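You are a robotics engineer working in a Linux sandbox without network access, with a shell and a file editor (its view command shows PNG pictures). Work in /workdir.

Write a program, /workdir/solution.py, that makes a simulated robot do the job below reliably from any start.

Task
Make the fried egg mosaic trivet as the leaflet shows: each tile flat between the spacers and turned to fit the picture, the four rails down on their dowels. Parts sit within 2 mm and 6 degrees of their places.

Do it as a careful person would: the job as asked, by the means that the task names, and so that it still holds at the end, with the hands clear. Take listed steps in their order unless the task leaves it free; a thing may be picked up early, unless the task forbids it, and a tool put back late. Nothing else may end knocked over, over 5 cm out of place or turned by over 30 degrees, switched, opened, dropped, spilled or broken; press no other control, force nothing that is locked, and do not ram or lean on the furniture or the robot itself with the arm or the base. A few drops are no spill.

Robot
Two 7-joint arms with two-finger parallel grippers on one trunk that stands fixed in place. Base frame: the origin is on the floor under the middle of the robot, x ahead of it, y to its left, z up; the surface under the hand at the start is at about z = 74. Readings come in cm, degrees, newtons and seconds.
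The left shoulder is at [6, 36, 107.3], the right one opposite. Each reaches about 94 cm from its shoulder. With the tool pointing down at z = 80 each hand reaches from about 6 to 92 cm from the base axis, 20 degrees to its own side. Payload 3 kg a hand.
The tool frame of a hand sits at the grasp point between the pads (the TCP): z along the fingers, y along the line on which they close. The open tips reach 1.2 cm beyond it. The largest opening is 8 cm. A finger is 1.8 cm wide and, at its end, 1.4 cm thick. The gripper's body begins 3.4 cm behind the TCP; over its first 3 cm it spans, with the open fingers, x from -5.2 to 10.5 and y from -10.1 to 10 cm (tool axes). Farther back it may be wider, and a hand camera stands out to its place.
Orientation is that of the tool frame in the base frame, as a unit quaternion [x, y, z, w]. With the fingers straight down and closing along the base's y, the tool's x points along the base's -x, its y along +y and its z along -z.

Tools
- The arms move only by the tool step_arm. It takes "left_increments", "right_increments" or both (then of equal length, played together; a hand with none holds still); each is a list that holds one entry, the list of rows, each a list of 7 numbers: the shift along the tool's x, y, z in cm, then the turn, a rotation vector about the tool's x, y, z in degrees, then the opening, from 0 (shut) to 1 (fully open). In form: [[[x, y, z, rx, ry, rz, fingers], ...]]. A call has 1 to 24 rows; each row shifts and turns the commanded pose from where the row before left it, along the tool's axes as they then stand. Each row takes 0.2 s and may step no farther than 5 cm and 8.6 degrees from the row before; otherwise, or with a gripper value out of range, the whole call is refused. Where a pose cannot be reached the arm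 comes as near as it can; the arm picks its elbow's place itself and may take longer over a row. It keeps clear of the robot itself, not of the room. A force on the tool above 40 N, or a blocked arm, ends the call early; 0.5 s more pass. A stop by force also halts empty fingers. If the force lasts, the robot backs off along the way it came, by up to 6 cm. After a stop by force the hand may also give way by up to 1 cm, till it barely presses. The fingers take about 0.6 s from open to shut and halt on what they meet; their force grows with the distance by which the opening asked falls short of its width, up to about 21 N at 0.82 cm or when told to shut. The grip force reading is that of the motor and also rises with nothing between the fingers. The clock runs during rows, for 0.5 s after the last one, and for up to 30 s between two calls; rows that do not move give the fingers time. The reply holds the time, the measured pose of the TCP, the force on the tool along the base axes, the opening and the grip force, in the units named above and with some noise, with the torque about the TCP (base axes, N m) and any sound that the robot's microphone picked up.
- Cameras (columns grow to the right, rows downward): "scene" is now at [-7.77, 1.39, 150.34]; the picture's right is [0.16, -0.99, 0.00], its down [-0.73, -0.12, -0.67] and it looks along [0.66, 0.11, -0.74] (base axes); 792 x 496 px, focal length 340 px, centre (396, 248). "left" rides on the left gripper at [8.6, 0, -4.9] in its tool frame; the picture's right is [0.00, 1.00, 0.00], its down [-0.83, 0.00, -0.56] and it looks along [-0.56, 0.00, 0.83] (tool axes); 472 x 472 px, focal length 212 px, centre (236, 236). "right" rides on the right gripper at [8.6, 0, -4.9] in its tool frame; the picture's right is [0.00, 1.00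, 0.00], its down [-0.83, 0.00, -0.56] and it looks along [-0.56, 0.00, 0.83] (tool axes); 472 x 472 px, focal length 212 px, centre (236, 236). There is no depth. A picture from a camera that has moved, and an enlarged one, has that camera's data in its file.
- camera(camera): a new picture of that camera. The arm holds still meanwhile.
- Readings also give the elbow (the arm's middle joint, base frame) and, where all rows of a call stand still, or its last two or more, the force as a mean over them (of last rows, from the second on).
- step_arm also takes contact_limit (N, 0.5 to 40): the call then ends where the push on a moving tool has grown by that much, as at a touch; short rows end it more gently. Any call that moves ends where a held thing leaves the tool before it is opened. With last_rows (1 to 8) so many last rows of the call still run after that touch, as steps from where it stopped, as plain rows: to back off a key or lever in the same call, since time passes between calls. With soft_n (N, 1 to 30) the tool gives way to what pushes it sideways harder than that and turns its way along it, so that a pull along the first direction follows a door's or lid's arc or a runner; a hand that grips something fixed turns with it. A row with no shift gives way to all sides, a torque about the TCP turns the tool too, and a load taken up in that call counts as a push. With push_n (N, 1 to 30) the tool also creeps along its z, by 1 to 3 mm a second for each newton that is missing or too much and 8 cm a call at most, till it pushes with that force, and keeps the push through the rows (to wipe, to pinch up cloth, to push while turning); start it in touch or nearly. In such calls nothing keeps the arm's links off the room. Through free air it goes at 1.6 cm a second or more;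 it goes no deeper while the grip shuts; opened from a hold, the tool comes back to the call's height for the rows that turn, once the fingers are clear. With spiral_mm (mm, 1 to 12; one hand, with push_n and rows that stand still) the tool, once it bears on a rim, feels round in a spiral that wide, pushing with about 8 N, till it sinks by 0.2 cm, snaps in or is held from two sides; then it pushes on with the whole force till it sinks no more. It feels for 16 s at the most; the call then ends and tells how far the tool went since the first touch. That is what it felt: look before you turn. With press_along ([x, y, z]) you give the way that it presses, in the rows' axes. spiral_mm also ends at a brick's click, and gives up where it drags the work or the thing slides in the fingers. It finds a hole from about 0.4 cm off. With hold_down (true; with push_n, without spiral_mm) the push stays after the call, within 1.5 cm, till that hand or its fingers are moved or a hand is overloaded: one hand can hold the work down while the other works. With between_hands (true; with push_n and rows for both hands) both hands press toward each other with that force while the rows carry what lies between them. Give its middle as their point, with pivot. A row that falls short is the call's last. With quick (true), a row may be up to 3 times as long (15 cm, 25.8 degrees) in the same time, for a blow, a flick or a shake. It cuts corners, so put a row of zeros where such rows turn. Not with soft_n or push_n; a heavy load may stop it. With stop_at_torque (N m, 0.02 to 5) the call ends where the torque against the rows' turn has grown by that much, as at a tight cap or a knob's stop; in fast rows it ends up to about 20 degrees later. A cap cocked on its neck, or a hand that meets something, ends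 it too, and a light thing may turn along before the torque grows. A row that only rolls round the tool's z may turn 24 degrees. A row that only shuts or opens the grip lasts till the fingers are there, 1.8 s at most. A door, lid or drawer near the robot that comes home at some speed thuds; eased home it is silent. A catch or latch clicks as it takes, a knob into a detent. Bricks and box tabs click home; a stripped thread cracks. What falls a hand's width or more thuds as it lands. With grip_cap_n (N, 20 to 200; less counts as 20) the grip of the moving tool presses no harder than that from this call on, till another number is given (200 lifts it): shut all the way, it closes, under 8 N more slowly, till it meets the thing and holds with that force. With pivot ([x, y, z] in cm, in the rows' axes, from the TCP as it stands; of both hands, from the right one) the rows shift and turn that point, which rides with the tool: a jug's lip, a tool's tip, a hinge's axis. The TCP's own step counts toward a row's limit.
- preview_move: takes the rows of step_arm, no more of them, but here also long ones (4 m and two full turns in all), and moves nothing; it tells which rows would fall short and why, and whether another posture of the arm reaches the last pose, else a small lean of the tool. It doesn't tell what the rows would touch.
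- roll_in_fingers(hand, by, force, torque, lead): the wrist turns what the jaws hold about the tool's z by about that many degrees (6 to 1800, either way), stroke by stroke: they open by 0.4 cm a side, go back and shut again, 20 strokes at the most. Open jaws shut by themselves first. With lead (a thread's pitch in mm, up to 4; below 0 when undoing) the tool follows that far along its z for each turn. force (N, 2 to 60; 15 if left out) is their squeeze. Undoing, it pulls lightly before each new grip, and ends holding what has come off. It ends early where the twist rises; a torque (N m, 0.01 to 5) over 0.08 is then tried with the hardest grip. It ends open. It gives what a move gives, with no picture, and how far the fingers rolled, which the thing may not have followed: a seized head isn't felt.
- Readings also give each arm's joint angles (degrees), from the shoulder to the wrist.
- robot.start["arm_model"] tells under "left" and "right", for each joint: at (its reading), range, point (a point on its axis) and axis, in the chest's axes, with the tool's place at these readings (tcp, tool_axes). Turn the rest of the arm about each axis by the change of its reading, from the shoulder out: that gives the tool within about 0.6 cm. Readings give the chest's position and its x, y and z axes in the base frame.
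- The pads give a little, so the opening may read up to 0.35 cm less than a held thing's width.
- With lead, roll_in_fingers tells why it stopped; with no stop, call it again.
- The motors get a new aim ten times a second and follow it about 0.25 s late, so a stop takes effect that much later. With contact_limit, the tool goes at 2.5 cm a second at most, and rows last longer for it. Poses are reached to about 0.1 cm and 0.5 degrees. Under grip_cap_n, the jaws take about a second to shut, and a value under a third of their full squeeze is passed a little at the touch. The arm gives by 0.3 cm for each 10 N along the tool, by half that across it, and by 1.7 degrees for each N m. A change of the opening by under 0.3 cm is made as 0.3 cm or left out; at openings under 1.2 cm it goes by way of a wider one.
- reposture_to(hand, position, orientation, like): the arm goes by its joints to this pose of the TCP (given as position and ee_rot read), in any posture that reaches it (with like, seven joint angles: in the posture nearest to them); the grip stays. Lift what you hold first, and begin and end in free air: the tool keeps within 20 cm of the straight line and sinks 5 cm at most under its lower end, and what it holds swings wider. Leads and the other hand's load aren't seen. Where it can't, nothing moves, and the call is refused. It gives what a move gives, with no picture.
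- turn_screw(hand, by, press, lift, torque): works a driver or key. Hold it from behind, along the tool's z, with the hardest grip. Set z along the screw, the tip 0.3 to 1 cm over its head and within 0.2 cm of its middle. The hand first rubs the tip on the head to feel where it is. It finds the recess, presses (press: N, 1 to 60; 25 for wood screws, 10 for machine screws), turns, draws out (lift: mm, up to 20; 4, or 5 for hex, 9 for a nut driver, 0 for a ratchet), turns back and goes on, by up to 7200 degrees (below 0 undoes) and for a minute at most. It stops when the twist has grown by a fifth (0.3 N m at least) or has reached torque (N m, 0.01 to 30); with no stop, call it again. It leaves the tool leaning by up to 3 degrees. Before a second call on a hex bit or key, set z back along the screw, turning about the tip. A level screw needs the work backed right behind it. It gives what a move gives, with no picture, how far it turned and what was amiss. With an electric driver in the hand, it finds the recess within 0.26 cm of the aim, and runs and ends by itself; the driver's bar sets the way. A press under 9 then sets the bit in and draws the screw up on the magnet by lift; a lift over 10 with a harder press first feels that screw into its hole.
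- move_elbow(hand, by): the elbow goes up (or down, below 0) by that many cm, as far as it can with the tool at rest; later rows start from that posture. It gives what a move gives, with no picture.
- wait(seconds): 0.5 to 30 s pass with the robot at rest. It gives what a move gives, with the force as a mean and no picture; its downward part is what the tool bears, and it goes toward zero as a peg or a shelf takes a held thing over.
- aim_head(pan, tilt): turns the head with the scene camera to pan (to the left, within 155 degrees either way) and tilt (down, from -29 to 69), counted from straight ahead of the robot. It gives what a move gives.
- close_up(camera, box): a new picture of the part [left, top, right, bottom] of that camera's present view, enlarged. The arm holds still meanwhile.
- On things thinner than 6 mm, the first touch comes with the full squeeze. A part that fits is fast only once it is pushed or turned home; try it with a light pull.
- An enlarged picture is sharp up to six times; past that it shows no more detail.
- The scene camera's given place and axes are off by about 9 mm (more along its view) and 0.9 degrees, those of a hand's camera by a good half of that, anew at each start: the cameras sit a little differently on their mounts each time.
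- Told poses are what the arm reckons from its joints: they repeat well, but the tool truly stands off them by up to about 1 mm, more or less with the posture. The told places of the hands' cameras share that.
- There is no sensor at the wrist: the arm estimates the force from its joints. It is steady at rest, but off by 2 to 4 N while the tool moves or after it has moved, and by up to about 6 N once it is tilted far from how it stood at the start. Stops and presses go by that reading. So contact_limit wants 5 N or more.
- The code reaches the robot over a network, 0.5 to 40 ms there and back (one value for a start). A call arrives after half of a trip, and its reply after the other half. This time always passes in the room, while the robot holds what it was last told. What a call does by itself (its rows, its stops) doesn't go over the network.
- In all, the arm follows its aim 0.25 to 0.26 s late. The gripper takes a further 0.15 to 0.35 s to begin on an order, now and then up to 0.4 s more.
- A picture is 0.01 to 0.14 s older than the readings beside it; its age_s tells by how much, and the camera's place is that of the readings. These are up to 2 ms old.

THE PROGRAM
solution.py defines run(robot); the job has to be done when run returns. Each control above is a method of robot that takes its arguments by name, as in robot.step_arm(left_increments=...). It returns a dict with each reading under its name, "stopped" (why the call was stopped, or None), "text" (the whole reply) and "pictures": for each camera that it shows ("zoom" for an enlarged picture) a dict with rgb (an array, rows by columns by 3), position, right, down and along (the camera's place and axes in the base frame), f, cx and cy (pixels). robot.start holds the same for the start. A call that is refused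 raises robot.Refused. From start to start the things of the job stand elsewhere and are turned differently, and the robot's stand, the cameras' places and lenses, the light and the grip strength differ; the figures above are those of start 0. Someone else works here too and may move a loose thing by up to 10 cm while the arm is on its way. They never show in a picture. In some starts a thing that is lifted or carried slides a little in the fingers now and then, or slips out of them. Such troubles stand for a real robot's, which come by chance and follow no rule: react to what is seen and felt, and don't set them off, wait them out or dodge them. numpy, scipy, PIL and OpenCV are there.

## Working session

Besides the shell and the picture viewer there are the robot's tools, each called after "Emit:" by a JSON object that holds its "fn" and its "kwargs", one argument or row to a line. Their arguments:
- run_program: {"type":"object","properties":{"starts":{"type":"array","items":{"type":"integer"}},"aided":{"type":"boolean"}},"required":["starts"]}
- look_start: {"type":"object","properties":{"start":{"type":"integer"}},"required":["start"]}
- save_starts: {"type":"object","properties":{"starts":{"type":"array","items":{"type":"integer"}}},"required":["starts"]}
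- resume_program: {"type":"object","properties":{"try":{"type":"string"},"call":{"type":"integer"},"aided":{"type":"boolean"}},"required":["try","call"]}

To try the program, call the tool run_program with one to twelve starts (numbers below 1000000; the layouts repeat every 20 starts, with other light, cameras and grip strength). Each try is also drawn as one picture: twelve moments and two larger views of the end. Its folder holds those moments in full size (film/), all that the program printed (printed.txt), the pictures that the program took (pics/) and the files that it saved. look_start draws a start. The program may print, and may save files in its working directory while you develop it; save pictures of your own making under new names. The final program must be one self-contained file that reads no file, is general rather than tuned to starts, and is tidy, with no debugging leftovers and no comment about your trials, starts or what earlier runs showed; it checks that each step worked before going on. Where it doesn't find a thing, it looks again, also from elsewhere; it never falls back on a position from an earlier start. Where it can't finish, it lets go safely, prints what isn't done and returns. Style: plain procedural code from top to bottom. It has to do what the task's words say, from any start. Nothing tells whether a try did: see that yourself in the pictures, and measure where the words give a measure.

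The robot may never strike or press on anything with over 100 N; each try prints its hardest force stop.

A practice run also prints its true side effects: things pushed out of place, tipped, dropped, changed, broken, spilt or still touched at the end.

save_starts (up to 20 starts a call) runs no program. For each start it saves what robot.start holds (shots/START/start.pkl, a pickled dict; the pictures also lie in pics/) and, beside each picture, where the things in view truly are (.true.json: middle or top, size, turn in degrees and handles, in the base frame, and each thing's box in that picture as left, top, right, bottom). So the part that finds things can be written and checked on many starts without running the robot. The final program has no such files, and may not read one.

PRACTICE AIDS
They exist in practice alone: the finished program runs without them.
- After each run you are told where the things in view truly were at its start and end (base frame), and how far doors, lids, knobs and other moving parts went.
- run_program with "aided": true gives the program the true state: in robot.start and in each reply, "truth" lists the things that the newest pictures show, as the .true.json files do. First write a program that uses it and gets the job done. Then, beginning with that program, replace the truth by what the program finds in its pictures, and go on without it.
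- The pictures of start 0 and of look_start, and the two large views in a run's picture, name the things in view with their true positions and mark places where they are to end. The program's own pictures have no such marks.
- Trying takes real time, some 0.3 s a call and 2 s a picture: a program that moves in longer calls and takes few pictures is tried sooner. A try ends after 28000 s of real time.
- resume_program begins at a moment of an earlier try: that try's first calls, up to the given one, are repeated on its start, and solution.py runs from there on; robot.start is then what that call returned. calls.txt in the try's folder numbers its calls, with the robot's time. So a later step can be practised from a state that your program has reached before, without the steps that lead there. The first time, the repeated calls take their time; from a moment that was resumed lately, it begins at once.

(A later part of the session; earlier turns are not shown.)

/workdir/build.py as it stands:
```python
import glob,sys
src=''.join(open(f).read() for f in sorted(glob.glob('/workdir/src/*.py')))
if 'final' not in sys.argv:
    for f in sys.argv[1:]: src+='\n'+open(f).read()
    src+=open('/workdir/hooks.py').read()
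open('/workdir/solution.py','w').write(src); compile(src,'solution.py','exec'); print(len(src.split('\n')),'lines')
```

View /workdir/tmp/a.png

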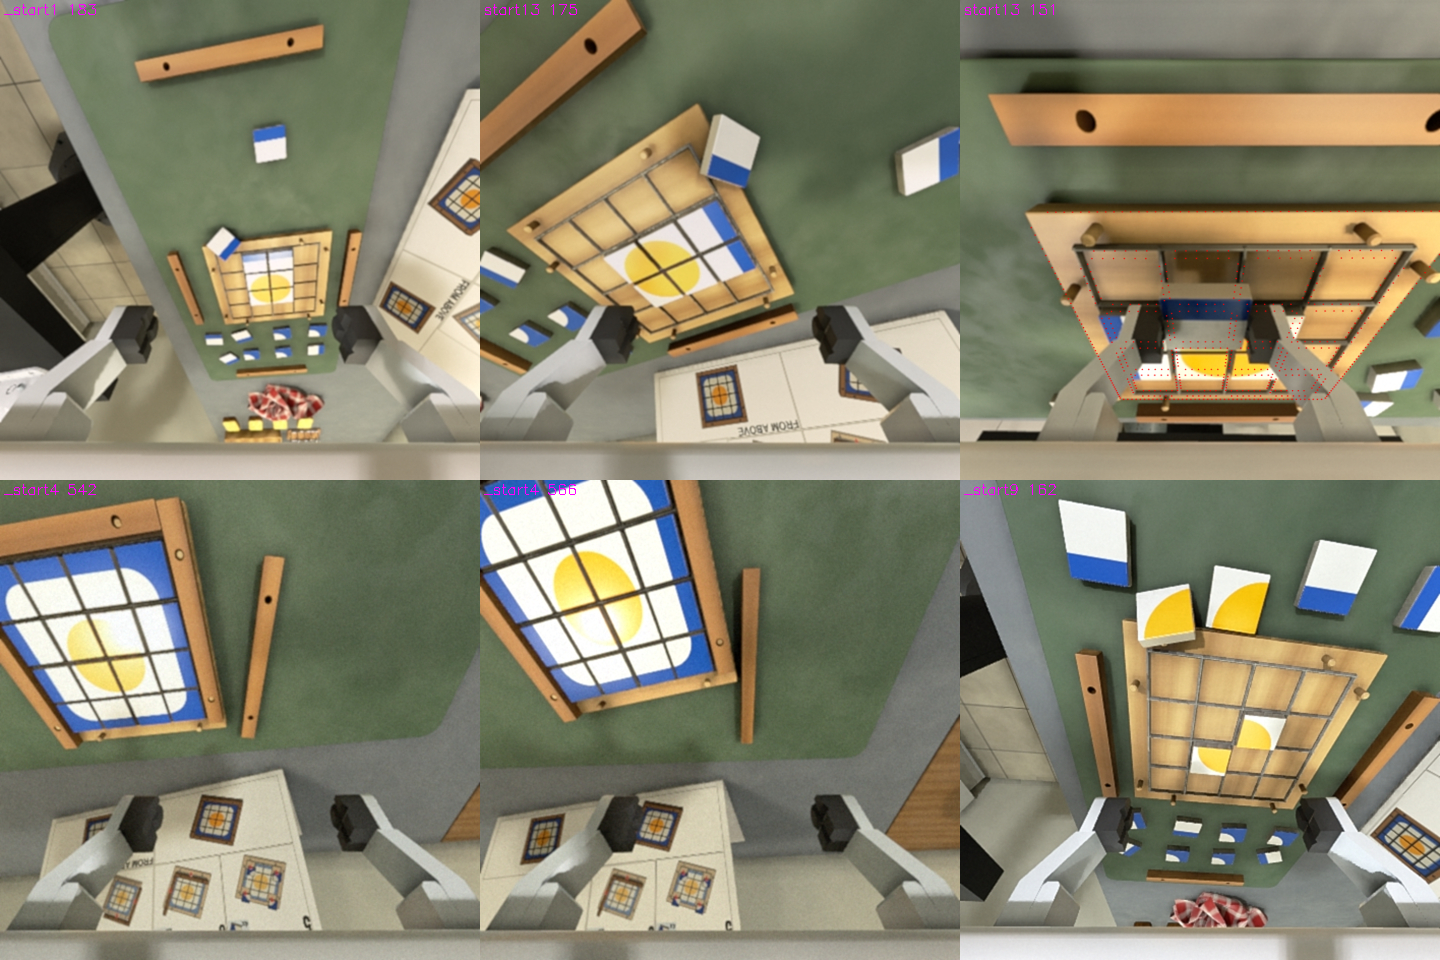

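```bash
cd /workdir && cat inject.txt && wc -l src/*.py hooks.py build.py && cat src/a_head.py src/b_vision.py
```

```text
0.3
  303 src/a_head.py
  334 src/b_vision.py
  164 src/c_arms.py
  288 src/d_look.py
  206 src/e_plan.py
  336 src/f_work.py
  101 hooks.py
    6 build.py
 1738 total
"""Build the fried egg mosaic trivet in the order of its leaflet.

Lengths are in cm, in the robot's axes, with heights counted from the top of the base's plate.
A pose is a 4 x 4 matrix. The frame of the base, of a tile and of a rail has its origin in the
middle of the top face, with z up; a rail's x runs along it.
"""
from itertools import product

import cv2
import numpy as np
from scipy.ndimage import gaussian_filter1d, maximum_filter
from scipy.optimize import least_squares
from scipy.spatial.transform import Rotation

# The kit.
PLATE_HALF = 9.77
PLATE_THICK = 1.0
MAT_Z = -1.2
MAT_HALF = np.array([17.5, 36.5])
MAT_SHIFT = -2.5
TABLE_Z = -1.4
PITCH = 4.0
SPACER_PROFILE = np.array([[0.145, 0.0], [0.145, 0.18], [0.04, 0.35]])
RAIL_LINE = 9.0
RAIL_SHIFT = 0.8
DOWEL_APART = 12.0
DOWEL_RADIUS = 0.3
DOWEL_HEIGHT = 1.1
HOLE_RADIUS = 0.35
TILE = np.array([3.6, 3.6, 0.9])
RAIL = np.array([17.9, 1.5, 1.3])
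SIZE = {"yolk": TILE, "edge": TILE, "corner": TILE, "rail": RAIL}
TILE_KINDS = ("yolk", "edge", "corner")
TILE_ROUNDING = (0.008, 0.045)
ARC_RADIUS = {"yolk": 3.2, "corner": 2.3}
STRIPE_FROM = 0.5
LEAFLET_LEAN = np.radians(30.0)
LEAFLET_HALF = 24.0

# The robot.
HANDS = ("left", "right")
SIDE = {"left": 1.0, "right": -1.0}
SHOULDER = np.array([6.0, 36.0, 107.3])
WRIST_REACH = 71.9
WRIST_BEHIND_TCP = 20.7
WRIST_BESIDE_TCP = 8.8
ROLL_MIDDLE = -45.0
ROLL_HALF_RANGE = 164.0
TIP = 1.25
FINGER_HALF_WIDTH = 0.9
FINGER_THICK = 1.4
FULL_OPENING = 8.0
HAND_HULL = np.array([(x, y, z) for z in (-3.4, -7.0) for x, half in ((-5.2, 4), (-3.2, 10.1), (3.2, 10.1), (10.5, 2.5))
                      for y in (-half, half)])

# The way of working.
PLATE_Z_GUESS = 76.0
GRIP_DEPTH = {"yolk": 0.48, "edge": 0.48, "corner": 0.48, "rail": 0.7}
FINGER_GAP = 0.5
LOOK_HEIGHT = 5.0
CARRY_Z = 1.8
TOUCH_N = 6.0
PRESS_N = (10.0, 25.0)
PLAN_STEP = 0.2
SLIDES = list(product((0, 0.4, -0.4, 0.8, -0.8, 1.3, -1.3), (0, 0.25), (0, 6, -6)))

# Mixes of red, green and blue that fall across an edge, from the named colour outward.
FALLS = {
    "white": (0.35, 0.0, 0.65),
    "yellow": (0.4, 0.4, -0.8),
    "blue": (-0.7, 0.0, 0.7),
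    "wood": (1.2, -1.2, 0.0),
    "spacer": (-0.7, 0.0, 0.7),
    "hole": (-0.6, -0.4, 0.0),
    "any": (0.0, 0.0, 0.0),
}


# ---------------------------------------------------------------- poses

def pose_at(x=0.0, y=0.0, z=0.0, yaw=0.0):
    """A level pose, turned by yaw degrees about the vertical."""
    c, s = np.cos(np.radians(yaw)), np.sin(np.radians(yaw))
    return np.array([[c, -s, 0, x], [s, c, 0, y], [0, 0, 1, z], [0, 0, 0, 1.0]])


def pose_of(shift, turn=(0.0, 0.0, 0.0)):
    """The pose with this shift and this rotation vector (degrees)."""
    pose = np.eye(4)
    pose[:3, :3] = cv2.Rodrigues(np.radians(np.asarray(turn, float)))[0]
    pose[:3, 3] = shift
    return pose


def six_of(pose):
    """Shift and rotation vector (degrees) of a pose."""
    return np.r_[pose[:3, 3], Rotation.from_matrix(pose[:3, :3]).as_rotvec(degrees=True)]


def inverse(pose):
    result = np.eye(4)
    result[:3, :3] = pose[:3, :3].T
    result[:3, 3] = -pose[:3, :3].T @ pose[:3, 3]
    return result


def apply(pose, points):
    return np.asarray(points, float) @ pose[:3, :3].T + pose[:3, 3]


def yaw_of(pose):
    return np.degrees(np.arctan2(pose[1, 0], pose[0, 0]))


def tilt_of(pose):
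    return np.degrees(np.arccos(np.clip(abs(pose[2, 2]), 0, 1)))


def levelled(pose, z):
    return pose_at(pose[0, 3], pose[1, 3], z, yaw_of(pose))


def raised(pose, by):
    return pose_at(z=by) @ pose


def apart(a, b):
    """Horizontal distance between two poses."""
    return float(np.hypot(*(a[:2, 3] - b[:2, 3])))


def wrap(angle, period=360.0):
    return (angle + period / 2) % period - period / 2


def grid_of(xs, ys, z=0.0):
    x, y = np.meshgrid(xs, ys, indexing="ij")
    return np.stack([x, y, np.full(x.shape, float(z))], -1)


POINTING_DOWN = pose_of((0, 0, 0), (0, 180, 0))


# ---------------------------------------------------------------- the kit's model

def leaflet_steps():
    """The slots of each step of the leaflet; the robot faces the base's near side."""
    def slot(name, kind, x, y, yaw, quarter):
        local = pose_at(yaw=90 * quarter) @ pose_at(x, y, SIZE[kind][2], yaw)
        return {"name": name, "kind": kind, "local": local, "filled": False}

    sides = {"left": 0, "near": 1, "right": 2, "far": 3}
    corners = {"far left": 0, "near left": 1, "near right": 2, "far right": 3}
    inner, outer = PITCH / 2, 1.5 * PITCH

    def edges(*names):
        return [slot(f"{name} edge tile {n + 1}", "edge", x, outer, 0, sides[name])
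                for name in names for n, x in enumerate((-inner, inner))]

    def rails(*names):
        return [slot(f"{name} rail", "rail", -RAIL_SHIFT, RAIL_LINE, 0, sides[name])
                for name in names]

    return [
        [slot(f"{name} yolk tile", "yolk", inner, inner, 0, k) for name, k in corners.items()],
        edges("far", "left"),
        edges("near", "right"),
        [slot(f"{name} corner tile", "corner", outer, outer, 0, k) for name, k in corners.items()],
        rails("near", "right"),
        rails("far", "left"),
    ]


DOWELS = np.array([apply(pose_at(yaw=90 * k), (end * DOWEL_APART / 2 - RAIL_SHIFT, RAIL_LINE, 0))
                   for k in range(4) for end in (-1, 1)])


def paint_depth(kind, points):
    """How far points of a tile's face lie inside its coloured part (below 0: in the white)."""
    if kind == "edge":
        return points[..., 1] - STRIPE_FROM
    radius = np.hypot(points[..., 0] + TILE[0] / 2, points[..., 1] + TILE[1] / 2)
    return (ARC_RADIUS[kind] - radius) * (1 if kind == "yolk" else -1)


def paint_of(kind):
    return "yellow" if kind == "yolk" else "blue"


def edge_samples(points, outward, colours, weight=1.0):
    """Rows of: point, level direction across the edge, colour mix that falls that way, weight."""
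    rows = np.empty((len(points), 10))
    rows[:, :3], rows[:, 3:6], rows[:, 9] = points, outward, weight
    rows[:, 6:9] = FALLS[colours] if isinstance(colours, str) else [FALLS[c] for c in colours]
    return rows


def moved_samples(pose, rows, weight=1.0):
    return np.c_[apply(pose, rows[:, :3]), rows[:, 3:6] @ pose[:3, :3].T, rows[:, 6:9],
                 rows[:, 9] * weight]


def circle_samples(centre, radius, colour, angles, inward=False):
    across = np.c_[np.cos(angles), np.sin(angles), np.zeros(len(angles))]
    return edge_samples(np.asarray(centre) + radius * across, -across if inward else across, colour)


def tile_edges(kind):
    """The rim of a tile's face and the border of its paint."""
    half = TILE[0] / 2
    rim = grid_of([half - TILE_ROUNDING[0]], np.linspace(-1.6, 1.6, 17), -TILE_ROUNDING[1])[0]
    rows = []
    for k in range(4):
        turn = pose_at(yaw=90 * k)
        points = apply(turn, rim)
        points = points[np.abs(paint_depth(kind, points)) > 0.15]
        colours = np.where(paint_depth(kind, points) > 0, paint_of(kind), "white")
        rows.append(edge_samples(points, turn[:3, 0], colours))
    if kind == "edge":
        border = grid_of(np.linspace(-1.6, 1.6, 21), [STRIPE_FROM])[:, 0]
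        rows.append(edge_samples(border, (0, -1, 0), "blue"))
    else:
        rows.append(circle_samples((-half, -half, 0), ARC_RADIUS[kind], paint_of(kind),
                                   np.linspace(0.1, np.pi / 2 - 0.1, 21), kind == "corner"))
    return np.vstack(rows)


def rail_edges():
    """The rim of a rail's top face and its two holes."""
    rows = []
    for end in (-1, 1):
        side = grid_of(np.linspace(-8.6, 8.6, 36), [end * RAIL[1] / 2])[:, 0]
        rows.append(edge_samples(side, (0, end, 0), "any", 0.6))
        tip = grid_of([end * RAIL[0] / 2], np.linspace(-0.55, 0.55, 8))[0]
        rows.append(edge_samples(tip, (end, 0, 0), "any"))
        rows.append(circle_samples((end * DOWEL_APART / 2, 0, 0), HOLE_RADIUS, "hole",
                                   np.arange(24) * np.pi / 12))
    return np.vstack(rows)


PART_EDGES = {"rail": rail_edges(), **{kind: tile_edges(kind) for kind in TILE_KINDS}}


def lower_edges(kind, eye):
    """The lower edges of those sides of a tile that face the eye squarely."""
    half = TILE[0] / 2
    edge = grid_of([half - TILE_ROUNDING[0]], np.linspace(-1.6, 1.6, 17), TILE_ROUNDING[1] - TILE[2])[0]
    turns = [pose_at(yaw=90 * k) for k in range(4) if kind in TILE_KINDS]
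    return np.vstack([np.zeros((0, 10))] + [edge_samples(apply(turn, edge), turn[:3, 0], "any")
                                            for turn in turns if eye @ turn[:3, 0] > 2 * half])


def base_edges(eye, spacers):
    """The outline of the plate and, if asked for, of the spacers, as seen from this point."""
    rows = []
    cells = np.concatenate([(k - 1.5) * PITCH + np.linspace(-1.3, 1.3, 6) for k in range(4)])
    for k in range(4):
        turn = pose_at(yaw=90 * k)
        ahead, _, height = apply(inverse(turn), eye)
        faces_eye = ahead > PLATE_HALF
        outline = grid_of([PLATE_HALF], np.linspace(-9.5, 9.5, 48), -PLATE_THICK * faces_eye)[0]
        side = [edge_samples(outline, (1, 0, 0), "wood", 0.4 if faces_eye else 1.0)]
        for line in np.arange(-2, 3) * PITCH if spacers else ():
            slopes = (line + SPACER_PROFILE[:, 0] - ahead) / (height - SPACER_PROFILE[:, 1])
            out, z = SPACER_PROFILE[np.argmax(slopes)]
            side.append(edge_samples(grid_of([line + out], cells, z)[0], (1, 0, 0), "spacer"))
        rows.append(moved_samples(turn, np.vstack(side)))
    return np.vstack(rows)


def part_box(kind, pose, margin=0.0):
    """A box is its pose, its low corner and its high corner."""
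    size = SIZE[kind]
    return pose, size * (-0.5, -0.5, -1) - margin, size * (0.5, 0.5, 0) + margin


DOWEL_BOXES = [(pose_at(*dowel), (DOWEL_RADIUS + 0.08) * np.array([-1, -1, 0]),
                np.array([DOWEL_RADIUS, DOWEL_RADIUS, DOWEL_HEIGHT]) + 0.08) for dowel in DOWELS]


def hand_boxes(tool, opening):
    """The gripper's body and the tip and shank of each finger."""
    boxes = [(tool, np.array([-5.2, -10.1, -12.0]), np.array([3.3, 10.1, -3.25]))]
    for side in (tool, tool @ pose_at(yaw=180)):
        pad = opening / 2
        boxes.append((side, np.array([-1.0, pad - 0.03, -0.9]), np.array([1.0, pad + 1.55, TIP + 0.05])))
        boxes.append((side, np.array([-1.2, pad + 0.3, -3.4]), np.array([1.2, pad + 2.9, -0.3])))
    return boxes


def hidden(eye, points, boxes):
    """Which points have one of the boxes between them and the eye."""
    result = np.zeros(points.shape[:-1], bool)
    for pose, low, high in boxes:
        back = inverse(pose)
        start = apply(back, eye)
        ray = apply(back, points) - start
        ray[np.abs(ray) < 1e-9] = 1e-9
        a, b = (low - start) / ray, (high - start) / ray
        enter, leave = np.minimum(a, b).max(-1), np.maximum(a, b).min(-1)
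        result |= (enter < leave) & (enter < 0.999) & (leave > 0)
    return result


# ---------------------------------------------------------------- pictures

def view_of(picture, plate_z, mount=np.eye(4), tint=(1.0, 1.0, 1.0), blockers=()):
    """A picture with its camera's corrected pose and with colours in which the mat is grey."""
    told = np.eye(4)
    axes = np.stack([picture["right"], picture["down"], picture["along"]], 1)
    told[:3, :3] = Rotation.from_matrix(axes).as_matrix()
    told[:3, 3] = np.asarray(picture["position"]) - (0, 0, plate_z)
    rgb = cv2.GaussianBlur(picture["rgb"].astype(np.float32), (0, 0), 0.6) / np.float32(tint)
    return {"rgb": rgb, "told": told, "camera": told @ mount, "f": picture["f"],
            "centre": np.array([picture["cx"], picture["cy"]]), "blockers": list(blockers)}


def project(view, points):
    """Pixels and depths of points."""
    local = apply(inverse(view["camera"]), points)
    depth = np.maximum(local[..., 2], 1e-3)
    return view["centre"] + view["f"] * local[..., :2] / depth[..., None], depth


def in_sight(view, points):
    pixels, depth = project(view, points)
    size = np.array(view["rgb"].shape[1::-1])
    inside = (pixels > 3).all(-1) & (pixels < size - 3).all(-1) & (depth > 1)
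    return inside & ~hidden(view["camera"][:3, 3], points, view["blockers"])


def colours_at(view, pixels):
    """The colours at a two-dimensional array of pixels."""
    where = np.clip(pixels - 0.5, -9, 9999).astype(np.float32)
    return cv2.remap(view["rgb"], where, None, cv2.INTER_CUBIC, borderMode=cv2.BORDER_REPLICATE)


def chroma(rgb):
    """Logarithms of red and of blue against green."""
    logs = np.log(np.maximum(rgb, 0) + 4)
    return logs[..., 0] - logs[..., 1], logs[..., 2] - logs[..., 1]


def mat_tint(picture):
    """The colour of the green mat in this camera, scaled to a green of 1; None if not in view."""
    view = view_of(picture, PLATE_Z_GUESS)
    points = grid_of(np.arange(30, 95, 0.7), np.arange(-45, 60, 0.7), MAT_Z)
    rgb = colours_at(view, project(view, points)[0])[in_sight(view, points)]
    red, blue = chroma(rgb)
    green = (red < -0.02) & (blue < -0.08) & (red + blue < -0.2) & (rgb[:, 1] > 40)
    if green.sum() < 300:
        return None
    green &= red < np.median(red[green]) + 0.05
    return np.median(rgb[green] / rgb[green][:, 1:2], 0)


def ramp(value, none, full):
    return np.clip((value - none) / (full - none), 0, 1)


def colour_classes(rgb):
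    """How much each colour looks like each material, from 0 to 1, whatever its brightness."""
    red, blue = chroma(rgb)
    lit = ramp(rgb.max(-1), 25, 45)
    bluish = ramp(blue - red, 0.22, 0.45)
    return {
        "mat": ramp(red, 0.11, 0.06) * ramp(blue, 0.15, 0.09),
        "white": ramp(red, -0.06, 0.02) * ramp(blue, -0.08, 0.04) * ramp(red + blue, 0.08, 0.18)
        * ramp(red, 0.4, 0.3) * (1 - bluish) * lit,
        "blue": bluish * ramp(blue, 0.25, 0.4) * lit,
        "yellow": ramp(blue, -0.3, -0.6) * ramp(red, -0.02, 0.06) * ramp(rgb[..., 1], 50, 80),
        "wood": ramp(red, 0.1, 0.2) * ramp(red - blue, 0.2, 0.35) * ramp(blue, -0.95, -0.7) * lit,
    }


def plan_view(view, centre, half, z, step):
    """The picture laid onto a level plane around centre, with a map for each material."""
    points = grid_of(centre[0] + np.arange(-half[0], half[0], step),
                     centre[1] + np.arange(-half[1], half[1], step), z)
    rgb = colours_at(view, project(view, points)[0])
    seen = in_sight(view, points)
    maps = {name: (value * seen).astype(np.float32) for name, value in colour_classes(rgb).items()}
    light = np.maximum(rgb[..., 1], 1)
    mat_mean = (light * maps["mat"]).sum() / max(maps["mat"].sum(), 1) or 100.0
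    mat_light = ((cv2.GaussianBlur(light * maps["mat"], (0, 0), 2.0 / step) + 0.02 * mat_mean)
                 / (cv2.GaussianBlur(maps["mat"], (0, 0), 2.0 / step) + 0.02))
    return {**maps, "points": points, "seen": seen, "light": light, "step": step,
            "over_mat": light / mat_light}


def stencil(step, reach, yaw):
    """A square of points around the origin, in the axes of a thing turned by yaw."""
    span = np.arange(-round(reach / step), round(reach / step) + 1) * step
    return apply(pose_at(yaw=-yaw), grid_of(span, span))


def outside_by(points, half):
    """How far points lie outside a rectangle with these half sides."""
    return (np.abs(points[..., :2]) - half).max(-1)


def correlate(image, weights):
    return cv2.filter2D(np.float32(image), -1, np.float32(weights), borderType=cv2.BORDER_CONSTANT)


def mean_under(image, mask):
    return correlate(image, mask / mask.sum())


def peaks(score, least, spacing):
    """Indices of the local maxima of a map that are at least spacing apart, the best first."""
    found = []
    tops = np.argwhere((score >= least) & (score == maximum_filter(score, 5)))
    for top in sorted(map(tuple, tops), key=lambda index: -score[index]):
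        if all(np.hypot(top[0] - i, top[1] - j) >= spacing for i, j in found):
            found.append(top)
    return found


# ---------------------------------------------------------------- fitting models to edges

def find_edges(view, rows, reach):
    """For each sample: the pixel of the strongest edge within reach, its normal, its contrast."""
    points, outward = rows[:, :3], rows[:, 3:6]
    pixels, depth = project(view, points)
    along = project(view, points + 0.01 * np.cross((0, 0, 1), outward))[0] - pixels
    along /= np.linalg.norm(along, axis=1, keepdims=True) + 1e-12
    normal = along[:, ::-1] * (1, -1)
    normal *= np.sign(((project(view, points + 0.01 * outward)[0] - pixels) * normal).sum(1))[:, None]
    step = np.maximum(reach * view["f"] / depth, 2.0) / 16
    line = pixels[:, None] + (step[:, None] * np.arange(-22, 23))[..., None] * normal[:, None]
    profile = np.mean([colours_at(view, line + k * along[:, None]) for k in (-1, 0, 1)], 0)
    slope = gaussian_filter1d(profile, 2.0, axis=1, order=1)[:, 6:-6]
    mix = rows[:, 6:9]
    fall = np.where(mix.any(1)[:, None], -np.einsum("nsc,nc->ns", slope, mix),
                    np.linalg.norm(slope, axis=2) * 0.6)
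    best = np.argmax(fall * (1 - 0.4 * np.linspace(-1, 1, 33) ** 2), 1)
    index = np.clip(best, 1, 31)
    before, top, after = (fall[np.arange(len(rows)), index + k] for k in (-1, 0, 1))
    shift = np.clip(0.5 * (before - after) / np.minimum(before - 2 * top + after, -1e-6), -1, 1)
    contrast = top * np.hypot(5.0, 2.5 / step) * (best == index)
    return pixels + ((index - 16 + shift) * step)[:, None] * normal, normal, contrast


def fit_model(views, guess, edges_for, spread, reaches):
    """The pose at which a model's edges lie on those of the pictures, and the share that does.

    edges_for(eye, reach) gives the model's samples. spread tells how far the guess may be off,
    in cm and degrees along the model's axes. The search narrows through the reaches.
    """
    def pose_with(change):
        return guess @ pose_of(change[:3], change[3:])

    def misses(change, matches):
        pose = pose_with(change)
        return np.concatenate([((project(view, apply(pose, points))[0] - pixels) * normals).sum(1) / noise
                               for view, points, pixels, normals, noise in matches])

    change, prior, share = np.zeros(6), np.diag(1 / np.square(spread)), 0.0
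    for reach in reaches:
        pose, matches, weights, expected = pose_with(change), [], [], 0.0
        for view in views:
            rows = edges_for(apply(inverse(pose), view["camera"][:3, 3]), reach)
            rows = rows[in_sight(view, apply(pose, rows[:, :3]))]
            if len(rows) < 8:
                continue
            pixels, normals, contrast = find_edges(view, moved_samples(pose, rows), reach)
            noise = 0.4 + 0.015 * view["f"] / project(view, apply(pose, rows[:, :3]))[1]
            matches.append((view, rows[:, :3], pixels, normals, noise))
            weights.append(rows[:, 9] * ramp(contrast, 6, 20))
            expected += rows[:, 9].sum()
        if not matches:
            return guess, 0.0
        weights = np.concatenate(weights)
        for scale in np.geomspace(max(1.0, 12 * reach), max(1.0, 3 * reach), 4):
            miss = misses(change, matches)
            slopes = np.stack([(misses(change + 1e-3 * axis, matches) - miss) / 1e-3
                               for axis in np.eye(6)], 1)
            weighted = slopes.T * weights / (1 + (miss / scale) ** 2) ** 2
            change -= np.linalg.solve(weighted @ slopes + prior, weighted @ miss + prior @ change)
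        share = (weights * (np.abs(misses(change, matches)) < 1.5)).sum() / expected
    return pose_with(change), share


def in_any_light(rows):
    """The samples without the demand that white be brighter than what lies beside it."""
    rows = rows.copy()
    rows[(rows[:, 6:9] == FALLS["white"]).all(1), 6:9] = FALLS["any"]
    return rows


def fit_part(views, kind, guess, spread, reaches):
    rows, plain = PART_EDGES[kind], in_any_light(PART_EDGES[kind])
    return fit_model(views, guess, lambda eye, reach: rows if reach > 0.25 else plain, spread, reaches)


def fit_held(view, kind, tool, grip):
    """Fit a part in the hand's shade; it may have slid or tipped between the pads."""
    along, across, _ = np.abs(apply(inverse(grip), PART_EDGES[kind][:, :3])).T
    rows = PART_EDGES[kind][(along > FINGER_HALF_WIDTH + 0.3) | (across < SIZE[kind][1] / 2 - 0.3)]
    eye = apply(grip @ inverse(tool), view["camera"][:3, 3])
    rows = np.vstack([in_any_light(rows), lower_edges(kind, eye)])
    see_through = (rows[:, 6:9] == FALLS["hole"]).all(1) & (rows[:, 3] * np.sign(eye[0]) > 0.6)
    best = (None, 0.0)
    for slide, sink, tip in SLIDES:
        guess = tool @ pose_of((slide, 0, sink), (0, tip * TILE[0] / SIZE[kind][0], 0)) @ inverse(grip)
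        pose, share = fit_model([view], guess, lambda eye, reach: rows[~see_through],
                                (0.2, 0.2, 0.15, 2, 2, 1), (0.25, 0.15, 0.1, 0.08))
        if best[0] is None or share > best[1] + 0.03:
            best = (pose, share)
        if share > 0.88:
            break
    return best


def fit_base(view, guess, filled, spread, reaches):
    """Fit the base, helped by the parts in its filled slots, which have some play."""
    boxes = {slot["name"]: part_box(slot["kind"], slot["local"], 0.12) for slot in filled}
    rails = [slot["name"] for slot in filled if slot["kind"] == "rail"]

    def visible(eye, rows, names):
        return rows[~hidden(eye, rows[:, :3], [boxes[name] for name in names] + DOWEL_BOXES)]

    def edges_for(eye, reach):
        rows = [visible(eye, base_edges(eye, reach < 0.6), boxes)]
        for slot in filled:
            own = moved_samples(slot["local"], PART_EDGES[slot["kind"]], 0.2)
            rows.append(visible(eye, own, [name for name in rails if name != slot["name"]]))
        return np.vstack(rows)

    return fit_model([view], guess, edges_for, spread, reaches)


def without(view, kind, pose):
    """The view with what this part covers left out."""
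    return {**view, "blockers": view["blockers"] + [part_box(kind, pose, 0.15)]}


def face_match(view, kind, pose):
    """How well the picture shows the colours of this part's top face, from 0 to 1."""
    if kind == "rail":
        points = grid_of(np.r_[-8:-6.9:0.5, -5:5.1:0.5, 7:8.1:0.5], (-0.4, 0, 0.4))
        regions = {"wood": np.ones(points.shape[:2], bool)}
    else:
        points = grid_of(*[np.linspace(-1.55, 1.55, 14)] * 2)
        depth = paint_depth(kind, points)
        regions = {paint_of(kind): depth > 0.12, "white": depth < -0.12}
    points = apply(pose, points)
    seen = in_sight(view, points)
    classes = colour_classes(colours_at(view, project(view, points)[0]))
    if any((region & seen).sum() < 0.3 * region.sum() for region in regions.values()):
        return 0.0
    return float(np.mean([classes[name][region & seen].mean() for name, region in regions.items()]))


# ---------------------------------------------------------------- finding things

def spot_bases(view, centre, half):
    """Rough poses of wooden square rims with no mat inside them, the likeliest first."""
    plan = plan_view(view, centre, half, 0.0, 0.3)
    scores = []
    for yaw in range(-45, 45, 3):
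        out = outside_by(stencil(0.3, 17, yaw), PLATE_HALF)
        rim, ring = (out < 0) & (out > -1.5), (out > 0.3) & (out < 2.2)
        rim_seen, ring_seen = (np.maximum(mean_under(plan["seen"], m), 0.6) for m in (rim, ring))
        scores.append(mean_under(plan["wood"], rim) / rim_seen
                      * mean_under(plan["seen"] - plan["wood"], ring) / ring_seen
                      * ramp(mean_under(plan["mat"], out < 0), 0.4, 0.0))
    turn = np.argmax(scores, 0) * 3 - 45
    return [pose_at(*plan["points"][top], turn[top]) for top in peaks(np.max(scores, 0), 0.3, 5)[:3]]


def part_template(kind, yaw):
    """Weights for the maps of a plan view that score a part of this kind and turn."""
    points = stencil(PLAN_STEP, SIZE[kind][0] / 2 + 1.5, yaw)
    out = outside_by(points, SIZE[kind][:2] / 2)
    if kind == "rail":
        ring = (out > 0.2) & (out < 1.4)
        return {"bar": (out < 0) / (out < 0).sum() - 0.7 * ring / ring.sum()}
    ring, painted = (out > 0.1) & (out < 0.45), paint_depth(kind, points) > 0
    regions = {"glaze": (out < 0) & ~painted, paint_of(kind): (out < 0) & painted}
    return {name: 0.5 * region / region.sum() - 0.3 * ring / ring.sum() for name, region in regions.items()}


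TEMPLATES = {kind: {yaw: part_template(kind, yaw) for yaw in (range(0, 180, 4) if kind == "rail" else range(0, 360, 8))}
             for kind in SIZE}


def spot_parts(plan, kind, least):
    """Rough poses of parts of this kind whose top faces lie in the plane of the plan view."""
    maps = {**plan, "glaze": plan["white"] * ramp(plan["over_mat"], 1.2, 1.55),
            "bar": plan["wood"] * (0.6 + 0.4 * ramp(plan["over_mat"], 0.6, 1.0))}
    scores = [sum(correlate(maps[name], weights) for name, weights in template.items())
              for template in TEMPLATES[kind].values()]
    turn = np.array(list(TEMPLATES[kind]))[np.argmax(scores, 0)]
    return [pose_at(*plan["points"][top], turn[top]) for top in peaks(np.max(scores, 0), least, 0.9 / PLAN_STEP)]


def spot_leaflet(views, base):
    """The pose of the leaflet's foot, with x toward its back, or None."""
    rises = []
    for view in views:
        plan = plan_view(view, base[:2, 3] + (23, 0), (13, 36), TABLE_Z, 0.25)
        usable = plan["seen"] & (cv2.GaussianBlur(plan["white"], (0, 0), 1) > 0.4)
        light = np.log(plan["light"])
        rise = np.zeros(light.shape)
        rise[2:-2] = (light[4:] - light[:-4]) * (usable[4:] & usable[:-4])
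        rises.append(rise.clip(-0.4, 0.4))
    rise, points = np.max(rises, 0), plan["points"]
    best = (0.0, None)
    for yaw in np.arange(-20, 20.1, 1.0):
        local = stencil(0.25, 21, yaw)
        line = (np.abs(local[..., 0]) < 0.25) & (np.abs(local[..., 1]) < 20)
        score = mean_under(rise, line)
        top = np.unravel_index(np.argmax(score), score.shape)
        if score[top] > best[0]:
            best = (score[top], pose_at(*points[top], yaw))
    return best[1] if best[0] > 0.1 else None


def solve_mount(sightings, base):
    """The camera's offset from its told pose, and the base's pose, that fit all sightings.

    A sighting is the told pose of the camera and the base's pose in the true camera's axes.
    """
    def unpack(values):
        return pose_of(values[:3], values[3:6]), base @ pose_at(*values[6:8], yaw=values[8])

    def misses(values):
        offset, pose = unpack(values)
        errors = [six_of(inverse(pose) @ told @ offset @ seen) / (0.06, 0.06, 0.003 * told[2, 3], 0.2, 0.2, 0.2)
                  for told, seen in sightings]
        return np.concatenate(errors + [values[:6] / 2.0])

    solution = least_squares(misses, np.zeros(9), loss="soft_l1", f_scale=2.0)
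    return *unpack(solution.x), float(np.sqrt(np.mean(solution.fun[:-6] ** 2)))
```

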